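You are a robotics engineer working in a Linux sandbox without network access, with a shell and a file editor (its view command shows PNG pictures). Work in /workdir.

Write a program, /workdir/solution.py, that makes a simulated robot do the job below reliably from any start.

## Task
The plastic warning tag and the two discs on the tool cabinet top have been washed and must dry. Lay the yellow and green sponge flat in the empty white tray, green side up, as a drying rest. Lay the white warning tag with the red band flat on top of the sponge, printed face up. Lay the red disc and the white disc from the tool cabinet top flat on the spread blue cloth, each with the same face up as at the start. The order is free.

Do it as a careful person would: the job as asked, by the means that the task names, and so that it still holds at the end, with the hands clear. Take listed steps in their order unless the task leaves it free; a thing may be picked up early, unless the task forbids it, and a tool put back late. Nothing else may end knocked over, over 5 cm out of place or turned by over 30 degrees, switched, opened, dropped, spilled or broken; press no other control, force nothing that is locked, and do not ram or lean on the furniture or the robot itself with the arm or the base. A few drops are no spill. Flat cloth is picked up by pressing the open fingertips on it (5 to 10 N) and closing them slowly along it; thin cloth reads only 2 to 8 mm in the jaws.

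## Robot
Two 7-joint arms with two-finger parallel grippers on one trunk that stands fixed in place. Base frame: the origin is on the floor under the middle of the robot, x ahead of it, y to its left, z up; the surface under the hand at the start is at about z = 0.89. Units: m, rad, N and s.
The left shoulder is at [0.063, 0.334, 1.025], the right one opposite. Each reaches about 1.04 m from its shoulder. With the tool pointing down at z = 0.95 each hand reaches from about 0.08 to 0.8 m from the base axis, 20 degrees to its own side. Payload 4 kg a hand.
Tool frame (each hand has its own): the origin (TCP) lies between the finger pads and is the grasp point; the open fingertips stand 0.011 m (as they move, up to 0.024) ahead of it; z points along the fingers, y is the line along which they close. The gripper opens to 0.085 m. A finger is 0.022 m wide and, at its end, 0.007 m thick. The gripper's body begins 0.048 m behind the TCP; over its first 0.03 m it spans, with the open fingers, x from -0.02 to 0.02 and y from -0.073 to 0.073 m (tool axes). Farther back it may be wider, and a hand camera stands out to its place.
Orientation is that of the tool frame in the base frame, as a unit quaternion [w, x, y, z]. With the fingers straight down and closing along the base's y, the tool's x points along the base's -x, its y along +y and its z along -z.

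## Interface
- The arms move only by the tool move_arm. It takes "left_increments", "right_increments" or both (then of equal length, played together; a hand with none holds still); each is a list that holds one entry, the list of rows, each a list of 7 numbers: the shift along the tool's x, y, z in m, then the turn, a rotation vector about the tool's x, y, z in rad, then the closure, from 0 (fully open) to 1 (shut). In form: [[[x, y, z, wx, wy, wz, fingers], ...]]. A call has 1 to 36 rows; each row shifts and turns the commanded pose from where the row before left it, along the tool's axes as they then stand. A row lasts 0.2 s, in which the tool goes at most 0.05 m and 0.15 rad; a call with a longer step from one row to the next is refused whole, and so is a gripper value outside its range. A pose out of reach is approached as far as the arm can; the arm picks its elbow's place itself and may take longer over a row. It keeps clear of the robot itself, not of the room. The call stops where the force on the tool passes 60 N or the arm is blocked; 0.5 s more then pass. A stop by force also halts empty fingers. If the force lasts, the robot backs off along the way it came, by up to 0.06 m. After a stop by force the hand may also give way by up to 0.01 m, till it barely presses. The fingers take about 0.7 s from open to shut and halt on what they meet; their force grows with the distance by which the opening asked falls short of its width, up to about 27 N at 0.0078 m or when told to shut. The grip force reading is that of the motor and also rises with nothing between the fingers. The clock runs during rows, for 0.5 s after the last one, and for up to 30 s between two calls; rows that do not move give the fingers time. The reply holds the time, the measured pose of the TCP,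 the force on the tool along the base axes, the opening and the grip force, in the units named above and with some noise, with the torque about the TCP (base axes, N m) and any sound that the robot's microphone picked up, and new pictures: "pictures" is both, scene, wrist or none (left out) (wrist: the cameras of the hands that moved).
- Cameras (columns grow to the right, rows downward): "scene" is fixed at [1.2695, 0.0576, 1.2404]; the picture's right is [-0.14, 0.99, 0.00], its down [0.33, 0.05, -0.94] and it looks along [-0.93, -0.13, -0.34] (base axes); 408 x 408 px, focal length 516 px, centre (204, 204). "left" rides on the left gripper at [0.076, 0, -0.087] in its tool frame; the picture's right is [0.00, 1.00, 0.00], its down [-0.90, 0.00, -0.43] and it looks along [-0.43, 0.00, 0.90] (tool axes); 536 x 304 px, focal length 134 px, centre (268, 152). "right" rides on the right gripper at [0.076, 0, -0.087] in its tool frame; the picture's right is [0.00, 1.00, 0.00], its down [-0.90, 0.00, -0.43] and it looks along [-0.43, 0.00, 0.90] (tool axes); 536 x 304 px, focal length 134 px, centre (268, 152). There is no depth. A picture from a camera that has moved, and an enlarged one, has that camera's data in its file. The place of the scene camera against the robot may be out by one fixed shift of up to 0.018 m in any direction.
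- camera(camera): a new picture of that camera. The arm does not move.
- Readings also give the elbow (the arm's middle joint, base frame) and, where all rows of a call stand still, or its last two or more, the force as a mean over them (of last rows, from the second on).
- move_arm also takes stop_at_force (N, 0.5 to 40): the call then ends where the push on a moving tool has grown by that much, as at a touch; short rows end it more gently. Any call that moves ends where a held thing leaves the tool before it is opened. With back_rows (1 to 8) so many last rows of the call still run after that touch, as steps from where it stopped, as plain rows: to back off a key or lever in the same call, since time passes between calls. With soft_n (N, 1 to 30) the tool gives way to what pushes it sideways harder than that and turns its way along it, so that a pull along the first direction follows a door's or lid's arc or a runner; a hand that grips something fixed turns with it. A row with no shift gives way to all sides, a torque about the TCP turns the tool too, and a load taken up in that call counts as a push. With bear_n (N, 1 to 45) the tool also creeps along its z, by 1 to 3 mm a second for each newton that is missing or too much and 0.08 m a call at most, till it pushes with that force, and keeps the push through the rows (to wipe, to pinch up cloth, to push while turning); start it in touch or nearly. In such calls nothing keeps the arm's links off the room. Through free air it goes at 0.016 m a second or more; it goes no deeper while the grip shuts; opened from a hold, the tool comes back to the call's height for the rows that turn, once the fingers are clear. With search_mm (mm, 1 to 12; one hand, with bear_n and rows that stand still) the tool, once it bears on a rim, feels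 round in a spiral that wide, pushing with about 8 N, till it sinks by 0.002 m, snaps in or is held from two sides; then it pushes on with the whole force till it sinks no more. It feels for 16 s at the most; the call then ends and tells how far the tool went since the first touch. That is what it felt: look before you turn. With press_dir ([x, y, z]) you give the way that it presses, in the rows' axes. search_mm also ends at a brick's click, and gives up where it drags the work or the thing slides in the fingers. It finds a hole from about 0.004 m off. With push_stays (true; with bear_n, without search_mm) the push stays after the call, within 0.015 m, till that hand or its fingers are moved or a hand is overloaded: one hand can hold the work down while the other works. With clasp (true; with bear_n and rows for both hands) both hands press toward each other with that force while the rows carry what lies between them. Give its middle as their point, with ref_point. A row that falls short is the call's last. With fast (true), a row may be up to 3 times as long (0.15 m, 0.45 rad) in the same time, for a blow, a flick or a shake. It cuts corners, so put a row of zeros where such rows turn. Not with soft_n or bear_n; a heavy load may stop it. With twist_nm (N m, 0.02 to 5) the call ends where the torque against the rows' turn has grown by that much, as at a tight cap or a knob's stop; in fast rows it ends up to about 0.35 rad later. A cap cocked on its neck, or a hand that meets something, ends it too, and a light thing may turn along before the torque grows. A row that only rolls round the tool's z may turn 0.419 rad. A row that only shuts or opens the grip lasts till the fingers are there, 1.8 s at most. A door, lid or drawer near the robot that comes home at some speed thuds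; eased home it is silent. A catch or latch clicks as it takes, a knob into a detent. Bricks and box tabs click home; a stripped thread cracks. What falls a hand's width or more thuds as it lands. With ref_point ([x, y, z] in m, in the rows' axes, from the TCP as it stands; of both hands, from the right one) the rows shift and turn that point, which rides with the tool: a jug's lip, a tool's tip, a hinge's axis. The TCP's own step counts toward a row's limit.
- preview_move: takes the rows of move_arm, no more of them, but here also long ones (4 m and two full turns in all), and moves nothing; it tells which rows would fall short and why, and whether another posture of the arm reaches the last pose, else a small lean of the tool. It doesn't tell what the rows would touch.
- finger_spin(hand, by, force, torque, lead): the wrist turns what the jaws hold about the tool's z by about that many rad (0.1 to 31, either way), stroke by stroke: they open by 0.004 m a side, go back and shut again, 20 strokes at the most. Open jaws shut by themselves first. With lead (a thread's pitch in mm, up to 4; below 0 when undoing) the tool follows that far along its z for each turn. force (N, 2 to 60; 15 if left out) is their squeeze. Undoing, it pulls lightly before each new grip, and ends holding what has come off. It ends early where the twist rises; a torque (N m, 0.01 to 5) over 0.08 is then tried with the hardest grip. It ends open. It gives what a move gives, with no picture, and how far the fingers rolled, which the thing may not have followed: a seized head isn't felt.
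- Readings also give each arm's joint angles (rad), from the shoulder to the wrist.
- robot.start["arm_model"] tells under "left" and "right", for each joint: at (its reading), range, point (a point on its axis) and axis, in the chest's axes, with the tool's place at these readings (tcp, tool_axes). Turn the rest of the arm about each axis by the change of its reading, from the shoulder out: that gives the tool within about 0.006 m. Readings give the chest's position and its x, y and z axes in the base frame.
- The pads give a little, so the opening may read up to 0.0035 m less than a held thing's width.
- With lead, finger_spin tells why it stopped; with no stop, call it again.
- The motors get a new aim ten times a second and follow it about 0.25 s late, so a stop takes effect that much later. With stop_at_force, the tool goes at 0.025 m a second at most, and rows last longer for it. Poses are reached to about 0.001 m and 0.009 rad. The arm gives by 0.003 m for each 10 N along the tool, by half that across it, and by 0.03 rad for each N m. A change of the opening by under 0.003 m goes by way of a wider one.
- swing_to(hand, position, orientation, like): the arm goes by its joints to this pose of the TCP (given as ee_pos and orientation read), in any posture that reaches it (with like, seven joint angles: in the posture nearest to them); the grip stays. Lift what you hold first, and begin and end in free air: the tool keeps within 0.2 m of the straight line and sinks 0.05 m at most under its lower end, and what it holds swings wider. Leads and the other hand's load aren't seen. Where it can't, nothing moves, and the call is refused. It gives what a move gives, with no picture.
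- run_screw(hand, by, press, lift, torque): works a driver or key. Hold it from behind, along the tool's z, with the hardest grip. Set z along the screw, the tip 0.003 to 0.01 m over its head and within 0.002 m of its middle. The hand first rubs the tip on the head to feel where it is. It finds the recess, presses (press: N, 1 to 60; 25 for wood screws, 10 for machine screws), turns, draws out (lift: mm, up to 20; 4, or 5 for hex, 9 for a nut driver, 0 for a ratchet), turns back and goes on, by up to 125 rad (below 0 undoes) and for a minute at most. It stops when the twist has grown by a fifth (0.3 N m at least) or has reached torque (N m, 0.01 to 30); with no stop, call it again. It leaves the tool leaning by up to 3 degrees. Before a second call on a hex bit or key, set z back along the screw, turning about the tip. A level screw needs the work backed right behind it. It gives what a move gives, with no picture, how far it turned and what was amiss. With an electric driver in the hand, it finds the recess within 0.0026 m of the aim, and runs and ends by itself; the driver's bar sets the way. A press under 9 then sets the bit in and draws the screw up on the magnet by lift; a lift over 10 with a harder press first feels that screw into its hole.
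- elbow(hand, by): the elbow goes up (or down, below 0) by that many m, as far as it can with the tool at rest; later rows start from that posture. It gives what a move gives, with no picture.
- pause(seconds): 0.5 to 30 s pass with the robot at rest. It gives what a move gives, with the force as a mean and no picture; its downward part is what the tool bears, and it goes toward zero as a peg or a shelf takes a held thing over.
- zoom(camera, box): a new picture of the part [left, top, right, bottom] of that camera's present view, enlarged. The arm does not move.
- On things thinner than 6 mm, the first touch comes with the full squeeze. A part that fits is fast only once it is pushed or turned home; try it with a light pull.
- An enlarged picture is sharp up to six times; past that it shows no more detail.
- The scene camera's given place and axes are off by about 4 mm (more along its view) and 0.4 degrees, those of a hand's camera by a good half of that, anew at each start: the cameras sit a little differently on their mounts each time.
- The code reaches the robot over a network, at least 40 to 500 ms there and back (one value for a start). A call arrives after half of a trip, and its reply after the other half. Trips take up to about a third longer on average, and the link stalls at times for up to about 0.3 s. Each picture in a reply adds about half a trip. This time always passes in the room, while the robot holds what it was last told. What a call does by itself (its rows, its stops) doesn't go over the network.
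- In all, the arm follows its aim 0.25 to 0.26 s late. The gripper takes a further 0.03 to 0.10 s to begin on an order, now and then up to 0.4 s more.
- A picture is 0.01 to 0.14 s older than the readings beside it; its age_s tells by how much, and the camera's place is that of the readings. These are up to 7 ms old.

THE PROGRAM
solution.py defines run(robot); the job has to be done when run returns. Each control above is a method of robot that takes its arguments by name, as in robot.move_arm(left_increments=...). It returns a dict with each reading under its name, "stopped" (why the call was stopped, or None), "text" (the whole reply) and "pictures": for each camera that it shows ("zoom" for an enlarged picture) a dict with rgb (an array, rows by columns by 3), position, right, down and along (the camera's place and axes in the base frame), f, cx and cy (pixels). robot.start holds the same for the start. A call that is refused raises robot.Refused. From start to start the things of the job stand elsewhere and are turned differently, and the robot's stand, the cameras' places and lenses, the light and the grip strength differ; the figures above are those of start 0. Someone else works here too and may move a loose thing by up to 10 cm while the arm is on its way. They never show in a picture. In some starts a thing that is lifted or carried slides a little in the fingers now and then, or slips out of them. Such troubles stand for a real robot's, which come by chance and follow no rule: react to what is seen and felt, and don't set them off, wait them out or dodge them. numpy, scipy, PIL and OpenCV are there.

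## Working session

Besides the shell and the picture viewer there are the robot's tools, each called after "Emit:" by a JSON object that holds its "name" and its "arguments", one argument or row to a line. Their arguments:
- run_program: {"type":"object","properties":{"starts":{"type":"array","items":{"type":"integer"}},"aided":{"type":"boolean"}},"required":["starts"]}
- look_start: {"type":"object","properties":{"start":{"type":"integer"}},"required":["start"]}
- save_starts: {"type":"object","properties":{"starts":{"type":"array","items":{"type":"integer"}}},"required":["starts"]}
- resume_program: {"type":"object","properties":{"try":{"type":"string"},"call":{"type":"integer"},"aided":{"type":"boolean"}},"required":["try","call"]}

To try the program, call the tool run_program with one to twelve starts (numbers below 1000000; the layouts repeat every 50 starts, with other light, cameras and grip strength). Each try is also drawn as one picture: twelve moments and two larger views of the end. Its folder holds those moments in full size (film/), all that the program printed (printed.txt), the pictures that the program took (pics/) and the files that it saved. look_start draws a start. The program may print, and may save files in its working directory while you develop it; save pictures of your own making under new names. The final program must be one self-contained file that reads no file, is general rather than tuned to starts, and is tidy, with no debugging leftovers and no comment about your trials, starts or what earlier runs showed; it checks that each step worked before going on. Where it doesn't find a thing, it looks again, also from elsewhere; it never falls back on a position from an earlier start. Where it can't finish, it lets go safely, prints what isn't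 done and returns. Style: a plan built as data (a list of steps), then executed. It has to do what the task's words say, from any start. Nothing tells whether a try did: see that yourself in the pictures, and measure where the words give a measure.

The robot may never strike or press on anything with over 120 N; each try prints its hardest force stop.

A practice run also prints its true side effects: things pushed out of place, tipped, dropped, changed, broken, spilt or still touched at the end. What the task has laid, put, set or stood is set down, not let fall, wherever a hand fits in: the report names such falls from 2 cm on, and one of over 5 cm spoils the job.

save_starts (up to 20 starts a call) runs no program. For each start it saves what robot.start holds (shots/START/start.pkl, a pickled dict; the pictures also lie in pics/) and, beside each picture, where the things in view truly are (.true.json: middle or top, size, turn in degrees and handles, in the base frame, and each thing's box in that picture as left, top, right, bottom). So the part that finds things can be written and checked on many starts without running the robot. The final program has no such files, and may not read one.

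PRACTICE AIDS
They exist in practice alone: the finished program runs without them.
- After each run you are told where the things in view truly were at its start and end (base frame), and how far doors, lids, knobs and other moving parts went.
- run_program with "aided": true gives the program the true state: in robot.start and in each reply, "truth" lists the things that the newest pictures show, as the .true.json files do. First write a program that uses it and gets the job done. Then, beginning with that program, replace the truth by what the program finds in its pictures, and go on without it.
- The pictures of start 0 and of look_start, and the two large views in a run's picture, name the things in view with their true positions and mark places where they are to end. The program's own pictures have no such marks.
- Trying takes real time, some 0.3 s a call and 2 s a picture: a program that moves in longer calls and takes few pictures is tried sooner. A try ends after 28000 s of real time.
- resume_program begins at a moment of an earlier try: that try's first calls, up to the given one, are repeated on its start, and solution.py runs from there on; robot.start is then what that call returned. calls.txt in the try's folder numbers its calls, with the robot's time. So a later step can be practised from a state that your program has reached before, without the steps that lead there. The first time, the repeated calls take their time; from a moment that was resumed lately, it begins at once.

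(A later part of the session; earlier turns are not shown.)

```bash
cd /workdir; ls; ls runs | tail -15; ls runs/035_start3039; cat runs/035_start3039/printed.txt; cat runs/035_start3039/calls.txt | head -150
```

```text
dev
pics
runs
shots
solution.py
src
start0
032_start2037
033_start2037
034_start2037
035_start3000
035_start3003
035_start3009
035_start3014
035_start3030
035_start3031
035_start3034
035_start3036
035_start3037
035_start3039
035_start3087
035_start3137
calls.txt
film
film.png
pics
printed.txt
solution.py
done: the red disc flat on the cloth
done: the white disc flat on the cloth
done: the sponge flat in the tray, green side up
done: the tag flat on the sponge, printed face up
1 1.2 s move_arm
2 2.8 s move_arm
3 4.0 s move_arm
4 5.9 s move_arm
5 9.1 s move_arm
6 12.3 s move_arm
7 12.4 s camera
8 12.5 s camera
9 21.0 s move_arm
10 26.4 s move_arm
11 26.4 s camera
12 26.6 s camera
13 37.2 s move_arm
14 43.9 s move_arm
15 43.9 s camera
16 44.1 s camera
17 55.5 s move_arm
18 58.3 s move_arm
19 58.4 s camera
20 61.7 s move_arm
21 61.8 s camera
22 62.9 s move_arm
23 66.9 s move_arm
24 67.9 s move_arm
25 69.1 s move_arm
26 70.3 s move_arm
27 71.7 s move_arm
28 75.4 s move_arm
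29 75.5 s camera
30 76.9 s move_arm
31 77.7 s move_arm
32 78.5 s move_arm
33 81.5 s move_arm
34 82.5 s move_arm
35 83.9 s move_arm
36 85.3 s move_arm
37 85.3 s camera
38 89.5 s move_arm
39 89.5 s camera
40 92.7 s move_arm
41 92.8 s camera
42 93.9 s move_arm
43 98.2 s move_arm
44 99.1 s move_arm
45 100.3 s move_arm
46 101.5 s move_arm
47 102.9 s move_arm
48 106.4 s move_arm
49 106.5 s camera
50 107.9 s move_arm
51 108.7 s move_arm
52 109.7 s move_arm
53 112.4 s move_arm
54 113.3 s move_arm
55 115.1 s move_arm
56 116.5 s move_arm
57 116.6 s camera
58 120.7 s move_arm
59 124.0 s move_arm
60 124.1 s camera
61 126.3 s move_arm
62 126.3 s camera
63 127.3 s move_arm
64 129.7 s move_arm
65 131.2 s move_arm
66 132.4 s move_arm
67 134.0 s move_arm
68 138.3 s move_arm
69 138.4 s camera
70 139.9 s move_arm
71 143.2 s move_arm
72 143.3 s camera
73 144.7 s move_arm
74 145.5 s move_arm
75 147.6 s move_arm
76 150.7 s move_arm
77 151.7 s move_arm
78 153.1 s move_arm
79 154.5 s move_arm
80 154.6 s camera
81 156.1 s move_arm
82 159.1 s move_arm
83 159.1 s camera
84 162.4 s move_arm
85 162.4 s camera
86 163.5 s move_arm
87 167.5 s move_arm
88 168.4 s move_arm
89 170.2 s move_arm
90 171.3 s move_arm
91 172.7 s move_arm
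92 176.5 s move_arm
93 176.6 s camera
94 177.0 s camera
95 178.4 s move_arm
96 181.7 s move_arm
97 181.7 s camera
98 183.4 s move_arm
99 184.2 s move_arm
100 185.2 s move_arm
101 187.7 s move_arm
102 188.7 s move_arm
103 190.4 s move_arm
104 191.8 s move_arm
105 191.9 s camera
106 195.6 s move_arm
107 199.0 s move_arm
108 199.1 s camera
109 199.2 s camera
```

View /workdir/runs/035_start3039/film.png

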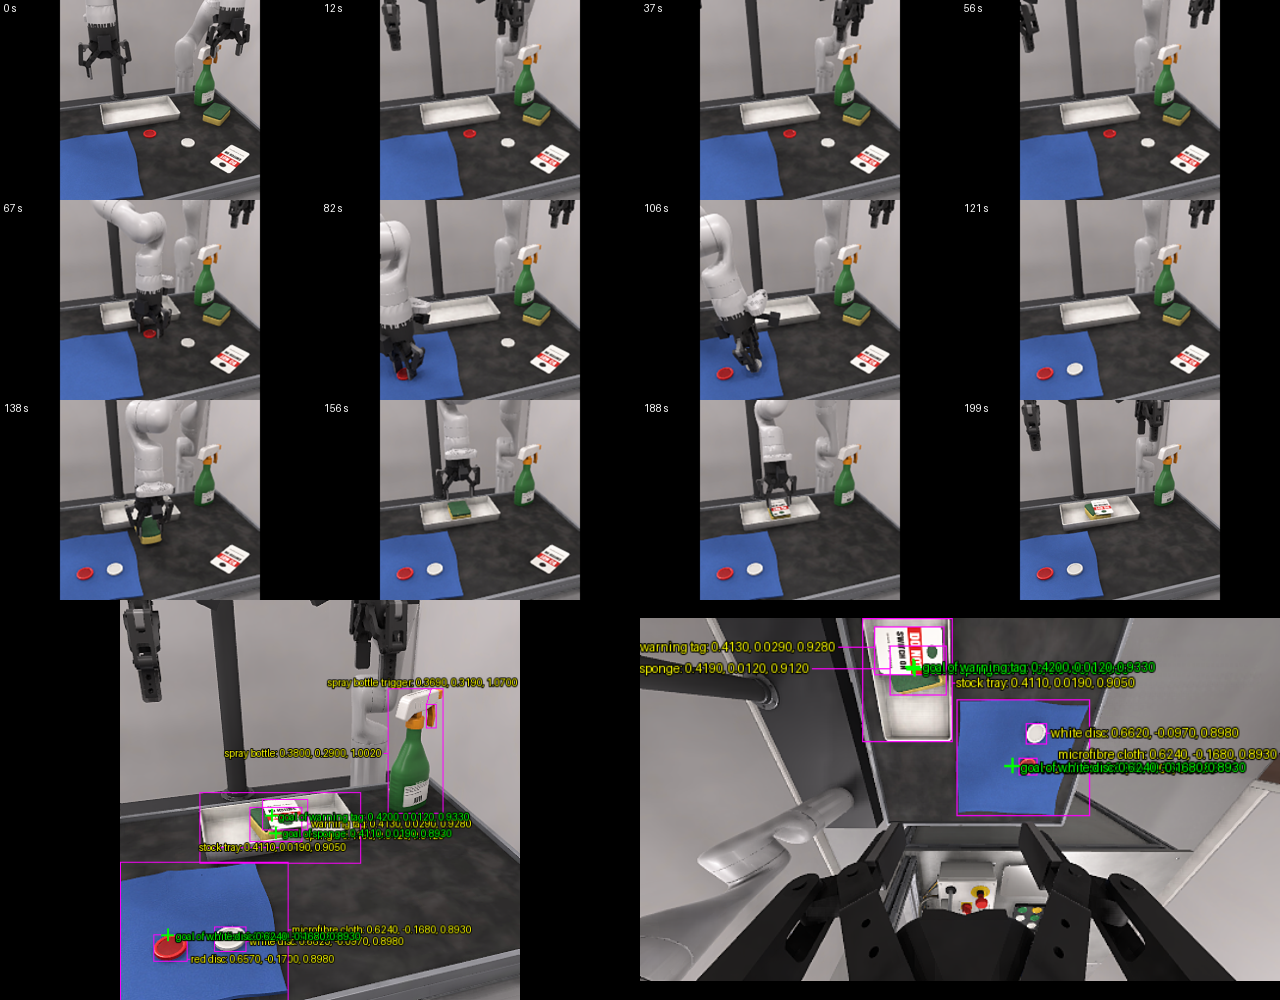

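```bash
cd /workdir; ls runs/035_start3039/film runs/035_start3039/pics; cat src/a_model.py src/b_arm.py
```

```text
runs/035_start3039/film:
00_0s.png
01_12s.png
02_37s.png
03_56s.png
04_67s.png
05_82s.png
06_106s.png
07_121s.png
08_138s.png
09_156s.png
10_188s.png
11_199s.png

runs/035_start3039/pics:
000_left.json
000_left.png
000_right.json
000_right.png
000_scene.json
000_scene.png
009_left.json
009_left.png
010_right.json
010_right.png
015_left.json
015_left.png
016_right.json
016_right.png
021_left.json
021_left.png
022_right.json
022_right.png
026_right.json
026_right.png
029_right.json
029_right.png
039_right.json
039_right.png
048_right.json
048_right.png
051_right.json
051_right.png
053_right.json
053_right.png
063_right.json
063_right.png
072_right.json
072_right.png
076_left.json
076_left.png
078_left.json
078_left.png
087_left.json
087_left.png
090_left.json
090_left.png
099_left.json
099_left.png
103_left.json
103_left.png
105_left.json
105_left.png
115_right.json
115_right.png
116_left.json
116_left.png
119_left.json
119_left.png
128_left.json
128_left.png
132_left.json
132_left.png
133_right.json
133_right.png
"""Lays the washed parts out to dry: the discs on the cloth, the sponge in the tray, the tag on the sponge.

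PLAN lists the steps. Each one finds its thing with the hand cameras, chooses a hand and a grip
that reach both ends of the move, looks again from close by, carries the thing low, sets it down
by touch and checks the result in a new picture. A step that did not work is begun anew.

A pose is [x, y, z, yaw, lean]. At yaw 0 the fingers close along the base's y and the hand camera
is on the robot's side; lean tips the fingers away from the camera, about the line of closing.
"""
from collections import Counter
from dataclasses import dataclass, replace
from functools import cached_property

import cv2
import numpy as np
from scipy.sparse.csgraph import dijkstra
from scipy.spatial.transform import Rotation


# ---------------------------------------------------------------- the job

@dataclass(frozen=True)
class Grip:
    wide: float     # opening on the way down
    tight: float    # opening asked for while holding
    held: float     # opening with the thing between the fingers
    least: float    # a smaller reading means that the fingers are empty
    lift: float     # height of the fingertips over the thing's underside
    leans: tuple    # leans in degrees, the best first
    shifts: tuple   # places to grip along the thing
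    sag: float = 0.0    # by how much the thing sinks in the fingers as it is lifted


@dataclass(frozen=True)
class Step:
    thing: str
    onto: str
    grip: Grip
    words: str


DISC_GRIP = Grip(wide=0.060, tight=0.030, held=0.040, least=0.036, lift=0.0,
                 leans=(0, 7, 14, 20), shifts=(0.0,))
SPONGE_GRIP = Grip(wide=0.082, tight=0.048, held=0.050, least=0.042, lift=0.008,
                   leans=(0, 9, 18, 25), shifts=(0.0, 0.012, -0.012, 0.024, -0.024), sag=0.005)
# Upright pads ride over the thin tag; leaning, their corners catch its edges.
TAG_GRIP = Grip(wide=0.078, tight=0.054, held=0.060, least=0.056, lift=0.0,
                leans=(17, 20), shifts=(0.0, 0.012, -0.012, 0.024, -0.024, 0.036, -0.036))

PLAN = [
    Step('red disc', 'cloth', DISC_GRIP, 'the red disc flat on the cloth'),
    Step('white disc', 'cloth', DISC_GRIP, 'the white disc flat on the cloth'),
    Step('sponge', 'tray', SPONGE_GRIP, 'the sponge flat in the tray, green side up'),
    Step('tag', 'sponge', TAG_GRIP, 'the tag flat on the sponge, printed face up'),
]

TOP = 0.89
SIZES = {
    'cabinet': (0.72, 0.50, 0.01),      # the rim round its top
    'tray': (0.26, 0.14, 0.03),
    'cloth': (0.26, 0.26, 0.004),
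    'sponge': (0.09, 0.06, 0.032),
    'tag': (0.11, 0.06, 0.0015),
    'red disc': (0.04, 0.04, 0.005),
    'white disc': (0.04, 0.04, 0.005),
    'bottle': (0.082, 0.052, 0.225),
}
# What a loose thing may come to lie on, other than the bare top.
BEARERS = {
    'sponge': ('cloth', 'tray'),
    'tag': ('cloth', 'tray', 'sponge'),
    'red disc': ('cloth', 'tray'),
    'white disc': ('cloth', 'tray'),
}
WALL, TRAY_FLOOR = 0.008, 0.003
CLOTH_BORDER = 0.03     # a disc with its middle nearer than this to the cloth's edge may hang over it
UP = np.array([0.0, 0.0, 1.0])


class Setback(Exception):
    """A part of a step did not work; the step has to begin anew."""


def wrap(angle, period=2 * np.pi):
    return (angle + period / 2) % period - period / 2


def heading(yaw):
    """Level unit vectors along the yaw and to its left."""
    cos, sin = np.cos(yaw), np.sin(yaw)
    return np.stack([cos, sin, 0 * cos], -1), np.stack([-sin, cos, 0 * cos], -1)


def turned(offset, yaw):
    ahead, left = heading(yaw)
    return offset[..., 0, None] * ahead + offset[..., 1, None] * left + offset[..., 2, None] * UP


@dataclass(frozen=True)
class Thing:
    name: str
    base: np.ndarray            # middle of the underside
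    yaw: float = 0.0            # direction of the long side
    slope: tuple = (0.0, 0.0)   # rise along and across it

    @property
    def size(self):
        return np.array(SIZES[self.name])

    @property
    def round(self):
        return self.name.endswith('disc')

    @property
    def tilt(self):
        return np.hypot(*self.slope)

    @property
    def top(self):
        return self.base[2] + self.size[2]

    @property
    def surface(self):
        """Height at which something laid in or on it rests."""
        return self.base[2] + {'tray': TRAY_FLOOR, 'cabinet': 0.0}.get(self.name, self.size[2])

    @cached_property
    def axes(self):
        return Rotation.from_euler('ZYX', [self.yaw, -self.slope[0], self.slope[1]]).as_matrix()

    def world(self, points):
        return self.base + np.asarray(points) @ self.axes.T

    def local(self, points):
        return turned(np.asarray(points) - self.base, -self.yaw)

    def footprint(self):
        """Points round the underside's edge, in the thing's own axes."""
        ring = np.array([(x, y, 0.0) for x in (-1, 0, 1) for y in (-1, 0, 1) if x or y])
        if self.round:
            ring /= np.linalg.norm(ring, axis=1, keepdims=True)
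        return ring * self.size / 2

    def margin(self, points):
        """How far within its outline the points lie (below 0 outside)."""
        return (self.size[:2] / 2 - np.abs(self.local(points)[..., :2])).min(-1)

    def gap(self, other):
        """Level clearance between two things (below 0 where one is over the other)."""
        if other.name == 'cabinet':
            return other.margin(self.world(self.footprint())).min() - WALL
        return -max(a.margin(b.world(b.footprint())).max() for a, b in ((self, other), (other, self)))

    def moved_from(self, earlier):
        """How far its edge has gone; the height counts little, as a picture tells it badly."""
        shifts = self.world(self.footprint()) - earlier.world(self.footprint())
        return np.linalg.norm(shifts * [1, 1, 0.3], axis=1).max()

    def riding(self, before, after):
        """Where it is after the thing that bears it has been moved."""
        turn = wrap(after.yaw - before.yaw, np.pi)
        return replace(self, base=after.base + turned(self.base - before.base, turn), yaw=self.yaw + turn)

    def parts(self):
        """The blocks that it is made of, as rows [middle, half sizes] in its own axes."""
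        length, width, height = self.size / 2
        if self.name in ('tray', 'cabinet'):
            wall = WALL / 2
            return np.array([(side * (length - wall), 0, height, wall, width, height) for side in (-1, 1)]
                            + [(0, side * (width - wall), height, length, wall, height) for side in (-1, 1)])
        if self.name == 'bottle':
            return np.array([(0, 0, 0.055, length, width, 0.055), (0, 0, 0.13, 0.028, 0.02, 0.02),
                             (0.009, 0, 0.19, 0.051, 0.017, 0.04)])
        return np.array([(0, 0, height, length, width, height)])

    def boxes(self):
        """The room it takes, as rows [x, y, z, yaw, three half sizes, least gap, ample gap]."""
        gaps = {'bottle': (0.008, 0.035), 'cloth': (-0.008, 0.004)}.get(self.name, (0.001, 0.008))
        rise = np.abs(self.slope) @ self.size[:2] / 2
        return [[*self.world(part[:3]), self.yaw, *(part[3:] + rise * UP), *gaps] for part in self.parts()]


# ---------------------------------------------------------------- the arms

SHOULDER = np.array([0.06, 0.334, 0.0])
UPPER_ARM, FOREARM, WRIST_TO_TCP = 0.4208, 0.3143, 0.3095
STRETCH = 0.725             # greatest distance of the wrist from the shoulder
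USUAL_POSTURE = (0.4, 0.4, 0.0, 1.1, 0.0, 1.7)  # of the first six joints, with the elbow up
FULL_OPENING = 0.0853
PAD_HALF_WIDTH = 0.011
HOVER = 0.06
CARRYING = 0.015            # height of a carried thing over what is under it
HIGH = TOP + 0.30           # above everything that stands on the cabinet
FAST, SLOW, GUARDED, FEELING = 0.035, 0.018, 0.004, 0.001   # metres a row
ROW_TURN = 0.149            # radians a row at most

# Balls [x, y, z, radius] in the tool's axes that enclose the gripper's body, the camera and the wrist.
PALM = [(0, 0, -0.085, 0.042), (0, 0, -0.13, 0.045), (0, 0, -0.175, 0.047), (0, 0, -0.22, 0.047),
        (0, 0, -0.265, 0.047), (0, 0, -0.31, 0.055), (-0.038, 0, -0.105, 0.027),
        (0.074, -0.014, -0.094, 0.024), (0.074, 0.014, -0.094, 0.024),
        (0.058, -0.024, -0.155, 0.028), (0.058, 0.024, -0.155, 0.028)]


def tip_ahead(opening):
    """How far the fingertips stand ahead of the TCP: they swing forward as they close."""
    return np.sqrt(0.0575 ** 2 - (opening / 2 - 0.0055) ** 2) - 0.033


def tool_axes(poses):
    """Matrices whose columns are the tool's x, y and z."""
    ahead, left = heading(poses[..., 3])
    cos, sin = np.cos(poses[..., 4, None]), np.sin(poses[..., 4, None])
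    return np.stack([-cos * ahead - sin * UP, left, sin * ahead - cos * UP], -1)


def hand_balls(opening):
    tip, half = tip_ahead(opening), opening / 2
    finger = [(-0.007, half + 0.004, tip - 0.004, 0.004), (0.007, half + 0.004, tip - 0.004, 0.004),
              (0, half + 0.004, tip - 0.02, 0.011), (0, half + 0.012, tip - 0.044, 0.016),
              (0, min(0.054, half + 0.022), -0.058, 0.02)]
    return np.array([(x, side * y, z, radius) for x, y, z, radius in finger for side in (-1, 1)] + PALM)


def raised(pose, by):
    return pose + np.array([0, 0, by, 0, 0])


def fingertip_pose(point, yaw, lean, opening):
    """Poses that bring the lowest corners of the pads to either side of the point."""
    yaw, lean = np.broadcast_arrays(yaw, lean)
    poses = np.zeros((*np.broadcast_shapes(point.shape[:-1], yaw.shape), 5))
    poses[..., 3], poses[..., 4] = yaw, lean
    corner = np.clip(lean / np.radians(17), -1, 1)[..., None] * 0.007 * heading(yaw)[0]
    poses[..., :3] = (point + corner + PAD_HALF_WIDTH * np.abs(np.sin(lean))[..., None] * UP
                      - tip_ahead(opening) * tool_axes(poses)[..., 2])
    return poses


@dataclass(frozen=True)
class Load:
    """A thing as it sits in the fingers: its base and axes in the tool's frame."""
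    name: str
    base: np.ndarray
    axes: np.ndarray

    @classmethod
    def between(cls, thing, pose, sag=0.0):
        axes = tool_axes(pose)
        return cls(thing.name, (thing.base - sag * UP - pose[:3]) @ axes, axes.T @ thing.axes)

    def at(self, pose):
        axes = tool_axes(pose)
        yaw, pitch, roll = Rotation.from_matrix(axes @ self.axes).as_euler('ZYX')
        return Thing(self.name, pose[:3] + axes @ self.base, yaw, (-pitch, roll))

    def poses(self, bases, yaws):
        """Poses of the hand that bring the thing, level, to these places and yaws."""
        lean = np.arctan2(-self.axes[0, 2], -self.axes[2, 2])
        level = self.at(np.array([0, 0, 0, 0, lean]))
        yaws = yaws - level.yaw
        return np.column_stack([bases - turned(level.base, yaws), yaws, np.full(len(yaws), lean)])

    def balls(self):
        rim = self.base + Thing(self.name, self.base).footprint() @ self.axes.T
        return np.column_stack([rim, np.zeros(len(rim))])


class Arm:
    """Geometry of one arm: what it reaches and what it would touch."""

    def __init__(self, side, chest):
        self.side = side
        self.sign = 1 if side == 'left' else -1
        self.shoulder = np.asarray(chest) + SHOULDER * [1, self.sign, 1]

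    def bearing(self, points):
        return np.arctan2(points[..., 1] - self.shoulder[1], points[..., 0] - self.shoulder[0])

    def unwound(self, poses):
        """The same poses, with the yaw counted so that the wrist's roll never crosses its stop."""
        poses = np.array(poses, float)
        bearing = self.bearing(poses)
        poses[..., 3] = bearing + (poses[..., 3] - bearing) % (2 * np.pi)
        return poses

    def joints(self, poses, swivel=0.0):
        """Places of the elbow and the wrist, with the elbow up or swivelled aside by that angle."""
        wrist = poses[..., :3] - WRIST_TO_TCP * tool_axes(poses)[..., 2]
        span = np.linalg.norm(wrist - self.shoulder, axis=-1, keepdims=True)
        along = (wrist - self.shoulder) / span
        across = UP - along[..., 2:] * along
        across /= np.linalg.norm(across, axis=-1, keepdims=True)
        across = np.cos(swivel) * across + np.sin(swivel) * np.cross(along, across)
        foot = (UPPER_ARM ** 2 - FOREARM ** 2 + span ** 2) / (2 * span)
        return self.shoulder + foot * along + np.sqrt(np.maximum(UPPER_ARM ** 2 - foot ** 2, 0)) * across, wrist

    def above(self, poses, height=HOVER):
        """Poses higher up, drawn in toward the shoulder where the arm is too short."""
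        poses = raised(poses, height)
        span = np.linalg.norm(self.joints(poses)[1] - self.shoulder, axis=-1, keepdims=True)
        poses[..., :3] -= 1.1 * np.maximum(span - STRETCH + 0.001, 0) * heading(self.bearing(poses))[0]
        return poses

    def balls(self, poses, opening, load=None):
        """Centres and radii of balls that enclose the arm, the hand and the underside of its load."""
        hand = np.vstack([hand_balls(opening), load.balls()]) if load else hand_balls(opening)
        centres = [poses[:, None, :3] + hand[:, :3] @ tool_axes(poses).transpose(0, 2, 1)]
        radii = [hand[:, 3]]
        for swivel in (-0.4, 0.0, 0.4):
            elbow, wrist = (joint[:, None] for joint in self.joints(poses, swivel))
            centres += [elbow + np.linspace(0, 0.5, 5)[:, None] * (self.shoulder - elbow),
                        elbow + np.linspace(0.2, 0.8, 4)[:, None] * (wrist - elbow)]
            radii.append(np.full(9, 0.05))
        return np.concatenate(centres, 1), np.concatenate(radii)

    def ease(self, poses, opening, boxes, load=None):
        """For each pose and each limit or box: below 0 it is violated, from 1 on there is ample room."""
        axes = tool_axes(poses)
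        elbow, wrist = self.joints(poses)
        span = np.linalg.norm(wrist - self.shoulder, axis=1)
        forearm = np.einsum('nij,ni->nj', axes, (elbow - wrist) / np.linalg.norm(elbow - wrist, axis=1)[:, None])
        bend = np.arccos(np.clip(-forearm[:, 2], -1, 1))
        roll = np.abs(np.arctan2(forearm[:, 1], forearm[:, 0]))
        limits = [(STRETCH - span) / 0.02, (span - 0.28) / 0.05, (1.99 - bend) / 0.1, (bend - 0.3) / 0.2,
                  (roll - 0.35) / 0.3, (np.hypot(*poses[:, :2].T) - 0.28) / 0.04]
        centres, radii = self.balls(poses, opening, load)
        lowest = (centres[..., 2] - radii).min(0)
        for box in boxes:
            low = lowest < box[2] + box[6] + box[8]
            outside = np.abs((centres[:, low] - box[:3]) @ np.array([*heading(box[3]), UP]).T) - box[4:7]
            gaps = np.linalg.norm(np.maximum(outside, 0), axis=-1) + np.minimum(outside.max(-1), 0) - radii[low]
            limits.append((gaps.min(1, initial=box[8]) - box[7]) / (box[8] - box[7]))
        return np.column_stack(limits)

    def strain(self, poses, opening, boxes, load=None, least=0.0):
        """Cost of the poses: 0 with ample room all round, infinite where they cannot be taken."""
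        ease = self.ease(poses, opening, boxes, load)
        return np.where(ease.min(1) < least, np.inf, ((1 - np.minimum(ease, 1)) ** 2).sum(1))

    def route(self, start, goal, opening, boxes, load, highest):
        """The shortest chain of free straight moves from start to goal, or None."""
        random = np.random.default_rng(0)
        ends = np.array([start, goal])
        lowest, highest = ends[:, 2].min(), max(ends[:, 2].max(), highest)
        vias = [self.above(end, level - end[2]) for end in ends
                for level in np.linspace(ends[:, 2].max(), highest, 4) if level > end[2] + 0.003]
        spread = start + random.random((400, 5)) * (goal - start)
        spread[:, :2] += random.normal(0, 0.08, (400, 2))
        spread[:, 2] = random.uniform(lowest, highest, 400)
        spread[:, 3] += random.normal(0, 0.5, 400)
        spread[:, 4] *= 1 if load else random.random(400) < 0.5
        vias = self.unwound(np.vstack([*vias, spread]))
        for wanted in (0.7, 0.0):
            eases = self.ease(np.vstack([ends, vias]), opening, boxes, load)
            usable = np.flatnonzero(np.r_[True, True, eases[2:].min(1) >= wanted])[:120]
            nodes, needs = np.vstack([ends, vias])[usable], np.minimum(eases[usable], wanted) - 0.05
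            lengths, tried = distance(nodes[:, None], nodes) + 0.03, set()
            while len(tried) < 400:
                totals, before = dijkstra(lengths, indices=0, return_predecessors=True)
                if np.isinf(totals[1]):
                    break
                chain = [1]
                while chain[0] != 0:
                    chain.insert(0, before[chain[0]])
                for a, b in set(zip(chain, chain[1:])) - tried:
                    tried.add((a, b))
                    way = self.ease(line(nodes[a], nodes[b], 0.006), opening, boxes, load)
                    if np.any(way < np.minimum(needs[a], needs[b])):
                        lengths[a, b] = lengths[b, a] = np.inf
                if np.isfinite(lengths[chain[:-1], chain[1:]]).all():
                    return nodes[chain[1:]]
        return None


def distance(a, b):
    """Length of the move between poses, turns counted by the way that the hand's parts go."""
    return np.linalg.norm((a - b) * [1, 1, 1, 0.1, 0.2], axis=-1)


def line(start, goal, step):
    """Poses along the straight move, without the first, at most a step apart and turning in proportion."""
    turn = np.linalg.norm(goal[3:] - start[3:]) / min(0.14, 0.02 + 4 * step)
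    count = max(np.linalg.norm(goal[:3] - start[:3]) / step, turn, 1)
    return np.linspace(start, goal, int(np.ceil(count - 1e-6)) + 1)[1:]


class Hand(Arm):
    """Drives one arm and keeps track of its commanded pose, which the robot's rows count from."""

    def __init__(self, robot, side):
        super().__init__(side, robot.start['chest position'])
        self.robot = robot
        self.reply = robot.start
        self.opening = FULL_OPENING
        self.load = None
        roll = np.pi - self.sign * self.read('joint angles')[6]
        self.pose = self.measured(near=self.bearing(self.read('ee_pos')) + roll)
        self.axes = self.measured_axes()

    def read(self, name):
        return np.asarray(self.reply[f'{self.side}_{name}'], float)

    def measured_axes(self):
        return Rotation.from_quat(np.roll(self.read('orientation'), -1)).as_matrix()

    def measured(self, near=None):
        near = self.pose[3] if near is None else near
        axes = self.measured_axes()
        yaw = near + wrap(np.arctan2(-axes[0, 1], axes[1, 1]) - near)
        return np.array([*self.read('ee_pos'), yaw, np.arctan2(axes[:, 2] @ heading(yaw)[0], -axes[2, 2])])

    def settle(self):
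        """Counts on from the measured pose, so that the next move also takes out the arm's error."""
        self.pose, self.axes = self.measured(), self.measured_axes()

    def play(self, poses, opening=None, **options):
        """Goes through the poses; tells whether a touch ended the move before the last one."""
        self.opening = self.opening if opening is None else opening
        for first in range(0, len(poses), 36):
            rows, start = [], self.pose
            for pose in poses[first:first + 36]:
                turn = Rotation.from_matrix(self.axes.T @ tool_axes(pose)).as_rotvec()
                turn *= ROW_TURN / max(np.linalg.norm(turn), ROW_TURN)
                shift = self.axes.T @ (pose[:3] - self.pose[:3])
                rows.append([*shift.tolist(), *turn.tolist(), max(0.0, 1 - self.opening / FULL_OPENING)])
                self.pose, self.axes = pose, self.axes @ Rotation.from_rotvec(turn).as_matrix()
            self.reply = self.robot.move_arm(**{f'{self.side}_increments': [rows]}, **options)
            stop = self.reply['stopped'] or ''
            if 'stop_at_force' in options and stop and 'now the measured' not in stop:
                way = self.pose - start
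                share = (self.read('ee_pos') - start[:3]) @ way[:3] / max(way[:3] @ way[:3], 1e-12)
                self.pose = start + np.clip(share, 0, 1) * way
                self.axes = tool_axes(self.pose)
                return True
            if stop or distance(self.measured(), self.pose) > 0.015:
                self.settle()
                raise Setback(f'the {self.side} hand ' + (stop or 'fell short of its aim'))
        return False

    def move(self, goal, step, opening=None, **options):
        return self.play(line(self.pose, goal, step), opening, **options)

    def feel_down(self, lowest, force):
        """Goes straight down, to that height at most; tells whether the hand came to be borne."""
        return self.move(raised(self.pose, lowest - self.pose[2]), FEELING, stop_at_force=force)

    def rest(self, opening=None):
        self.play([self.pose] * 3, opening)

    def follow(self, chain, step, opening):
        """Follows a route, with a standing row at each corner so that the arm does not cut it."""
        legs = [[*line(a, b, step), b] for a, b in zip([self.pose, *chain], chain)]
        self.play([pose for leg in legs for pose in leg], opening)
        self.settle()
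        if self.flipped():
            raise Setback(f'the {self.side} shoulder is near its stop')

    def flipped(self):
        """Whether the shoulder has come round the wrong way, as it may when the upper arm stands upright."""
        return self.read('joint angles')[1] < -0.2

    def unflip(self):
        """Swings the arm back into its usual posture, high above the top."""
        self.move(self.above(self.pose, HIGH - self.pose[2]), SLOW)
        self.reply = self.robot.swing_to(hand=self.side, position=self.read('ee_pos').tolist(),
                                         orientation=self.read('orientation').tolist(),
                                         like=[*USUAL_POSTURE, float(self.read('joint angles')[6])])
        self.settle()

    def holds(self, grip):
        return self.read('opening') > grip.least and self.read('gripper_force') > 1.5

    def box(self):
        """The room that this hand takes, as the other one has to keep it free."""
        middle = self.pose[:3] - 0.16 * tool_axes(self.pose)[:, 2]
        return [*middle, self.pose[3], 0.09, 0.07, 0.18, 0.02, 0.05]
```

```bash
cd /workdir; cat src/d_job.py
```

```text
# ---------------------------------------------------------------- doing the steps

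# Poses of the left hand from which the top is surveyed; the right hand takes their mirror images.
OUTLOOKS = [(0.50, 0.15, np.pi / 2), (0.54, 0.22, -np.pi / 2), (0.53, 0.20, 0.7), (0.42, 0.26, 2.3)]
# Where a thing may be laid on each target: offsets along and across it, and how many yaws are tried.
SPOTS = {
    'cloth': (np.linspace(-0.07, 0.07, 5), np.linspace(-0.07, 0.07, 5), 12),
    'tray': (np.linspace(-0.05, 0.05, 5), (-0.007, 0, 0.007), 12),
    'sponge': ((-0.005, 0, 0.005), (0,), 48),
    'cabinet': (np.linspace(-0.24, 0.24, 13), np.linspace(-0.16, 0.16, 9), 12),
}
IN_TRAY = ('tray', 'sponge')
ATTEMPTS = 10
EASY_REACH = 0.78   # from the shoulder to a thing on the top
GATE = 0.14         # from this far off, a thing is brought lengthwise over the tray's wall
CLEARANCE = 0.012   # of a carried thing over the tray's wall and over its place
OFF_SPONGE = (0.025, 0.014)     # how far the tag's middle may be from the sponge's, along and across
UNDER_TAG = 0.004   # how far the fingertips go below a tag that has nothing under its edges
DETOUR = 3.0        # cost of sliding a thing or laying it aside before it is taken to its place


@dataclass(frozen=True)
class Grasp:
    step: Step
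    hand: Hand
    turn: float     # the hand's yaw, counted from the thing's
    lean: float
    shift: float

    def pose(self, thing, closed=False):
        """Where the hand is before or after closing: a thin thing needs the fingertips down all the while."""
        grip = self.step.grip
        opening = grip.held if closed or grip.lift else grip.wide
        point = thing.world([self.shift, 0, 0]) + grip.lift * UP
        return self.hand.unwound(fingertip_pose(point, thing.yaw + self.turn, self.lean, opening))


class Job:
    def __init__(self, robot):
        self.robot = robot
        self.hands = [Hand(robot, side) for side in ('left', 'right')]
        self.things = {}
        self.missing = set()
        self.misses = []
        self.attempts = Counter()

    def other(self, hand):
        return self.hands[hand is self.hands[0]]

    # -- looking

    def shot(self, hand):
        picture = self.robot.camera(camera=hand.side)['pictures'][hand.side]
        return picture, hand.measured(), float(hand.read('opening'))

    def study(self, shots):
        """Updates the things from these pictures; returns the names of those seen."""
        held = next((hand.load.at(hand.measured()) for hand in self.hands if hand.load), None)
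        return find_things([View(*shot) for shot in shots], self.things, held)

    def look(self, hand):
        return self.study([self.shot(hand)])

    def survey(self):
        """Looks over the cabinet top from above, from one place after another until all is found."""
        shots = []
        for x, y, yaw in OUTLOOKS:
            for hand in self.hands:
                self.travel(hand, hand.unwound([x, hand.sign * y, HIGH, hand.sign * yaw, 0]), FULL_OPENING)
            shots += [self.shot(hand) for hand in self.hands]
            self.missing = set(LOOKS) - self.study(shots)
            if not self.missing and 'bottle' in self.things:
                return

    def stays(self, hand, thing, tolerance):
        """Looks at the thing again and tells whether it still lies where it did."""
        if thing.name not in self.look(hand):
            raise Setback(f'the {thing.name} is not where it was')
        now = self.things[thing.name]
        return (now.moved_from(thing) < tolerance + 0.02 * min(now.tilt, thing.tilt)
                and (now.round or abs(now.tilt - thing.tilt) < 0.15))

    def done(self, step):
        if not {step.thing, step.onto} <= set(self.things) - self.missing:
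            return False
        thing, target = self.things[step.thing], self.things[step.onto]
        if thing.tilt > 0.1 or abs(thing.base[2] - target.surface) > 0.008:
            return False
        if step.onto == 'sponge':
            return all(np.abs(target.local(thing.base)[:2]) < OFF_SPONGE)
        if step.onto == 'tray':
            return target.margin(thing.world(thing.footprint())).min() > 0.004
        if step.onto == 'cabinet':
            return True
        others = [other for other in self.things.values() if other.round and other is not thing]
        apart = all(np.linalg.norm(other.base - thing.base) > 0.038 for other in others)
        return apart and target.margin(thing.base) > CLOTH_BORDER

    # -- choosing

    def boxes(self, *ignored):
        return [box for name, thing in self.things.items() if name not in ignored for box in thing.boxes()]

    def tall_boxes(self, ignored):
        """The boxes drawn upward, so that a carried thing goes round the others and cannot fall on them."""
        boxes = np.array(self.boxes(ignored, *['cloth'] * ignored.endswith('disc')))
        boxes[:, 6] += 0.03
        return boxes.tolist()

    def spots(self, step, hand):
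        """Where this hand may lay the thing: places, yaws and a cost for each."""
        target = self.things[step.onto]
        along, across, turns = SPOTS[step.onto]
        spots = np.array([(x, y, 2 * np.pi * turn / turns) for x in along for y in across for turn in range(turns)])
        bases = target.base + turned(spots * [1, 1, 0], target.yaw)
        bases[:, 2] = target.surface
        costs = 4 * np.hypot(spots[:, 0], spots[:, 1] * (target.size[0] / target.size[1]) ** 2)
        if step.onto in IN_TRAY:
            # The sponge goes crosswise into the tray, which leaves room for the fingers at its sides.
            costs += 4 * np.abs(np.cos(spots[:, 2]) if step.onto == 'tray' else np.sin(spots[:, 2]))
            # In a distant tray it goes toward the shoulder, so that the tag can be brought there too.
            stretch = 30 * np.maximum(np.linalg.norm(bases - hand.shoulder, axis=1) - EASY_REACH, 0)
            costs += stretch - stretch.min()
        else:
            for name, other in self.things.items():
                if name not in (step.thing, step.onto, 'cabinet'):
                    costs[other.margin(bases) > -SIZES[step.thing][0] / 2 - 0.02] = np.inf
                if name == 'tray':
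                    costs += 10 * np.maximum(other.margin(bases) + GATE + 0.04, 0)
        free = np.isfinite(costs)
        return bases[free], target.yaw + spots[free, 2], costs[free]

    def best_spot(self, step, hand, load, start):
        """The best way to set the load down from the start pose: its cost, the pose before it and the last one."""
        bases, yaws, costs = self.spots(step, hand)
        if not len(costs):
            return np.inf, None, None
        goals = hand.unwound(load.poses(bases, yaws))
        target, thing = self.things[step.onto], load.at(start)
        stops = hand.above(goals, target.top - target.surface + CLEARANCE)
        boxes = self.boxes(step.thing, 'sponge' if step.onto == 'sponge' else None)
        least = -0.25 if hand.load else 0.0
        costs = (costs + 0.5 * distance(goals, start) + hand.strain(goals, step.grip.wide, boxes, load, least)
                 + 0.5 * hand.strain(hand.above(goals), step.grip.wide, boxes, None, least))
        if step.onto in IN_TRAY and self.things['tray'].margin(thing.base) < -0.03:
            ahead = heading(yaws)[0]
            gates = bases + GATE * ahead * np.sign(np.sum((thing.base - bases) * ahead, axis=1, keepdims=True))
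            gates[:, 2] = TOP + CARRYING
            gates = hand.unwound(load.poses(gates, yaws))
            crowding = np.minimum(hand.strain(gates, step.grip.held, self.tall_boxes(step.thing), load), 0.5)
            usable = np.isfinite(hand.strain(gates, step.grip.held, self.boxes(step.thing), load))
            costs += np.where(usable, crowding, 1.0)
            stops = np.where((usable & (distance(gates, start) > 0.03))[:, None], gates, stops)
        best = costs.argmin()
        return costs[best], stops[best], goals[best]

    def awkwardness(self, step, thing, hand, poses):
        """Further cost of closing the fingers at these poses on a thin thing that does not lie on the bare top."""
        cloth = self.things.get('cloth')
        if thing.round and cloth and abs(cloth.margin(thing.base)) < CLOTH_BORDER:
            # Closing along the cloth's edge, both fingers meet the disc at the same height.
            outward = cloth.yaw + np.pi / 2 * np.abs(cloth.local(thing.base)[:2]).argmax()
            return 1.5 * np.abs(np.sin(poses[:, 3] - outward))
        if thing.name == 'tag' and thing.base[2] > TOP + 0.01:
            # The fingers reach below a raised tag and must not catch the sponge or the tray with it.
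            return np.minimum(hand.strain(raised(poses, -UNDER_TAG), step.grip.tight, self.boxes('tag')), 2.5)
        return 0.0

    def best_grasp(self, step, thing):
        """The grasp with most room to spare at both ends of the move, after its cost."""
        grip, boxes = step.grip, self.boxes(step.thing)
        turns = np.arange(0, 2 * np.pi, np.pi / 12 if thing.round else np.pi)
        best, least = None, np.inf
        for hand in self.hands:
            for lean in sorted({sign * lean for lean in grip.leans for sign in (-1, 1)}, key=abs):
                grasps = [Grasp(step, hand, turn, np.radians(lean), shift) for turn in turns for shift in grip.shifts]
                poses = np.array([grasp.pose(thing) for grasp in grasps])
                closed = np.array([grasp.pose(thing, closed=True) for grasp in grasps])
                costs = (hand.strain(poses, grip.wide, boxes) + 0.5 * hand.strain(hand.above(poses), grip.wide, boxes)
                         + 0.2 * hand.strain(closed, grip.held, boxes) + 0.3 * distance(poses, hand.pose)
                         + 25 * np.abs([grasp.shift for grasp in grasps]) + 0.25 * grip.leans.index(abs(lean)))
                costs += self.awkwardness(step, thing, hand, closed)
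                for missed_by, pose, missed in self.misses:
                    if missed.name == thing.name and np.linalg.norm(missed.base - thing.base) < 0.02:
                        costs += DETOUR / 2 + (missed_by is hand) * (0.5 + (distance(poses, pose) < 0.04))
                for index in np.argsort(costs)[:2]:
                    if costs[index] < least:
                        load = Load.between(thing, closed[index], grip.sag)
                        cost, _, goal = self.best_spot(step, hand, load, closed[index])
                        if cost < np.inf and (cost := cost + costs[index] + 4 * max(abs(goal[4]) - 0.44, 0)) < least:
                            best, least = grasps[index], cost
        return least, best

    def best_start(self, step, thing):
        """The best grasp for the step or, where none on a leaning thing suits, for laying it level on the top."""
        cost, grasp = self.best_grasp(step, thing)
        if cost > DETOUR and thing.tilt > 0.1 and not thing.round and 'cabinet' not in self.missing:
            cost_aside, aside = self.best_grasp(replace(step, onto='cabinet'), thing)
            if cost_aside + DETOUR < cost:
                return cost_aside, aside
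        return cost, grasp

    def best_slide(self, step, thing):
        """The free shift of the thing that leads to the best grasp, after that grasp's cost.

        A thing that leans on another may only be drawn away from it, or that one would come along.
        """
        others = [other for other in self.things.values() if other.name != thing.name]
        needs = [min(0.006, thing.gap(other)) - 0.001 for other in others]
        props = [other for other in others if other.name in IN_TRAY and thing.gap(other) < 0]
        best, least = None, np.inf
        if any(prop.margin(thing.base) > 0 for prop in props):
            return least, best
        for length in (0.03, 0.06, 0.10):
            for way in heading(np.arange(0, 2 * np.pi, np.pi / 6))[0]:
                track = [replace(thing, base=thing.base + gone * way) for gone in np.linspace(0, length + 0.01, 9)]
                if (all(moved.gap(other) > need for moved in track for other, need in zip(others, needs))
                        and all(track[-1].gap(prop) - thing.gap(prop) > 0.9 * length for prop in props)):
                    cost = self.best_grasp(step, lying(replace(thing, base=thing.base + length * way), self.things))[0]
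                    if cost < least:
                        best, least = (length + 0.01) * way, cost
            if least < DETOUR:
                break
        return least, best

    # -- moving

    def travel(self, hand, goal, opening=None):
        """Goes to the pose by a free way; with a load, by a low one that passes over nothing if there is one."""
        if distance(hand.pose, goal) < 0.004:
            return
        load, width = hand.load, max(hand.opening, opening or 0)
        boxes = self.boxes(load and load.name) + [self.other(hand).box()]
        choices = [(boxes, TOP + 0.075 if load else HIGH)]
        if load:
            tall = [box for box in self.tall_boxes(load.name)
                    if hand.ease(np.array([hand.pose, goal]), width, [box], load)[:, -1].min() > 0]
            choices.insert(0, (boxes + tall * int(load.at(goal).base[2] < TOP + 2 * CARRYING), TOP))
        for boxes, highest in choices:
            chain = hand.route(hand.pose, goal, width, boxes, load, highest)
            if chain is not None:
                return hand.follow(chain, SLOW if load else FAST, opening)
        raise Setback(f'no free way for the {hand.side} hand')

    def park(self, hand, watched):
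        """Takes the hand out of the other one's way, with the watched thing in its camera's view."""
        place = np.array([0.39, hand.sign * 0.39, HIGH])
        yaw = np.arctan2(*(watched.base - place)[1::-1]) - hand.sign * 1.4
        self.travel(hand, hand.unwound([*place, yaw, 0]))

    def approach(self, step):
        """Brings the open fingers just over the thing, following it if it has been moved.

        Returns the grasp, or None if the thing turns out to lie where it should.
        """
        grip = step.grip
        for _ in range(6):
            thing = self.things[step.thing]
            cost, grasp = self.best_start(step, thing)
            if cost > DETOUR + 1:
                cost_after, shift = self.best_slide(step, thing)
                if cost_after + DETOUR < cost and self.slide(step, shift):
                    continue
            if grasp is None:
                break
            hand = grasp.hand
            self.park(self.other(hand), self.things[step.onto])
            self.travel(hand, hand.above(grasp.pose(thing)), grip.wide)
            stayed = self.stays(hand, thing, 0.015)
            if self.done(step):
                return None
            if not stayed:
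                continue
            thing = self.things[step.thing]
            low = hand.above(grasp.pose(thing), thing.size[2] - grip.lift + 0.010)
            if hand.move(low, GUARDED, stop_at_force=5):
                self.misses.append((hand, low, thing))
            elif self.stays(hand, thing, 0.008):
                return grasp
            hand.move(hand.above(hand.pose, 0.04), SLOW)
        raise Setback(f'no good grasp on the {step.thing}')

    def slide(self, step, shift):
        """Presses two fingertips on the thing's top and drags it along; tells whether a hand could try that."""
        thing = self.things[step.thing]
        opening = 0.008 if thing.round else 0.026
        yaws, leans = (grid.ravel() for grid in np.meshgrid(np.arange(0, 2 * np.pi, np.pi / 12),
                                                            np.radians([0, 12, -12, 20, -20, 28, -28])))
        lower_end = np.where(np.abs(thing.slope) > 0.22, -np.sign(thing.slope) * thing.size[:2] / 4, 0)
        point = thing.world([*lower_end, thing.size[2]]) + 0.1 * thing.size[1] * shift / np.linalg.norm(shift)
        shift, boxes, options = np.r_[shift, 0, 0], self.boxes(thing.name), []
        for hand in self.hands:
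            poses = hand.unwound(fingertip_pose(point, yaws, leans, opening))
            costs = np.abs(leans) + 0.3 * distance(poses, hand.pose) + sum(
                hand.strain(stage, opening, boxes) for stage in (poses, poses + shift, hand.above(poses)))
            options.append((costs.min(), hand, poses[costs.argmin()]))
        cost, hand, pose = min(options, key=lambda option: option[0])
        if np.isinf(cost):
            return False
        self.park(self.other(hand), self.things[step.onto])
        self.travel(hand, hand.above(pose), opening)
        if self.stays(hand, thing, 0.008):
            hand.move(raised(pose, 0.008), GUARDED, stop_at_force=4)
            if hand.feel_down(pose[2] - 0.007, 2):
                hand.move(raised(hand.pose, -0.002), FEELING)
                hand.move(hand.pose + shift, GUARDED, stop_at_force=12)
            hand.move(hand.above(hand.pose), SLOW)
            self.stays(hand, thing, np.inf)
        return True

    def pick(self, grasp):
        hand, grip, thing = grasp.hand, grasp.step.grip, self.things[grasp.step.thing]
        goal, closed = grasp.pose(thing), grasp.pose(thing, closed=True)
        self.misses.append((hand, goal, thing))
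        hand.settle()
        hand.move(np.r_[goal[:2], hand.pose[2], goal[3:]], GUARDED)
        if grip.lift:
            borne = hand.move(goal, GUARDED, stop_at_force=3)
        else:
            borne = hand.feel_down(goal[2] - (UNDER_TAG if thing.base[2] > TOP + 0.01 else 0.007), 2)
        if hand.measured()[2] > goal[2] + 0.008:
            raise Setback(f'the fingers met something beside the {thing.name}')
        # The fingertips swing forward as they close, so the hand draws back by as much.
        drawn_back = hand.pose + closed - goal
        if thing.round and thing.gap(self.things['cloth']) < 0:
            # It does so first and a little more where the fingertips would gather up the cloth.
            drawn_back = raised(drawn_back, 0.001)
            hand.move(drawn_back, FEELING)
        elif borne and not grip.lift:
            drawn_back = raised(drawn_back, -0.0015)
            hand.move(raised(hand.pose, -0.0015), FEELING)
        hand.play(np.linspace(hand.pose, drawn_back, 4)[1:], grip.tight)
        hand.rest()
        if not hand.holds(grip):
            raise Setback(f'the fingers closed without the {thing.name}')
        hand.load = Load.between(thing, hand.measured(), grip.sag)
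        hand.move(hand.above(hand.pose, CARRYING + grip.sag), GUARDED)
        if not hand.holds(grip):
            raise Setback(f'the {thing.name} was not lifted')
        self.misses.pop()

    def carry(self, step, hand):
        """Brings the load over its place, following that if it has been moved; returns the pose to set it down."""
        for turn in range(7):
            cost, stop, goal = self.best_spot(step, hand, hand.load, hand.pose)
            if np.isinf(cost):
                raise Setback(f'no place within reach on the {step.onto}')
            if turn and distance(stop, hand.pose) < 0.008 and distance(stop, goal) < 0.06:
                return goal
            self.travel(hand, stop)
            if turn == 0 and step.onto == 'sponge':
                self.look(self.other(hand))
            if step.thing in self.look(hand):
                hand.load = Load.between(self.things[step.thing], hand.measured())
            hand.rest()
            if not hand.holds(step.grip):
                raise Setback(f'the {step.thing} slipped out')
        raise Setback(f'the {step.onto} did not stay in place')

    def put(self, step, hand, goal):
        hand.move(np.r_[goal[:2], hand.pose[2], goal[3:]], GUARDED)
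        hand.move(raised(goal, 0.008), GUARDED, stop_at_force=4)
        if not hand.feel_down(goal[2] - 0.012, 1.5) or hand.measured()[2] > goal[2] + 0.012:
            raise Setback(f'the {step.onto} was not felt where it should be')
        self.things[step.thing] = lying(hand.load.at(hand.measured()), self.things)
        # Opening fingers that still press would drag the thing and what is under it.
        hand.move(raised(hand.pose, 0.0015), FEELING)
        self.let_go(hand, hand.pose[2] + HOVER)
        if step.thing not in self.look(hand) or not self.done(step):
            raise Setback(f'the {step.thing} does not lie as it should')

    def let_go(self, hand, height):
        hand.load = None
        hand.rest(min(hand.opening + 0.024, FULL_OPENING))
        hand.move(hand.above(hand.pose, height - hand.pose[2]), SLOW)

    def recover(self):
        """Sets down whatever is still held and lifts the hands off."""
        height = TOP + 0.10 if self.things else HIGH
        for hand in self.hands:
            hand.settle()
            if hand.load:
                self.things.pop(hand.load.name, None)
                if hand.read('gripper_force') > 1.5:
                    hand.feel_down(hand.pose[2] - 0.08, 2)
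            if hand.load or hand.pose[2] < height - 0.01:
                self.let_go(hand, max(height, hand.pose[2]))
        for hand in self.hands:
            if hand.flipped():
                hand.unflip()

    # -- the plan

    def next_step(self, plan):
        """The first open step whose target is ready; one that keeps failing lets the others go first."""
        unfinished = [step for step in plan if not self.done(step)]
        ready = [step for step in unfinished
                 if self.attempts[step] < ATTEMPTS and all(step.onto != other.thing for other in unfinished)]
        return min(ready, key=lambda step: self.attempts[step] // 3, default=None)

    def do(self, step):
        self.attempts[step] += 1
        if lost := self.missing & {step.thing, step.onto}:
            self.attempts[step] += 1
            raise Setback('not found: ' + ', '.join(sorted(lost)))
        if grasp := self.approach(step):
            self.pick(grasp)
            goal = self.carry(grasp.step, grasp.hand)
            self.put(grasp.step, grasp.hand, goal)

    def execute(self, plan):
        """Works through the plan, again after each setback, until a survey shows nothing left to do."""
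        for _ in range(ATTEMPTS * len(plan) + 3):
            try:
                self.recover()
                self.survey()
                if not self.next_step(plan):
                    break
                while step := self.next_step(plan):
                    self.do(step)
            except (Setback, self.robot.Refused) as setback:
                print('setback:', setback)
        for step in plan:
            print('done:' if self.done(step) else 'NOT done:', step.words)


def run(robot):
    Job(robot).execute(PLAN)
```

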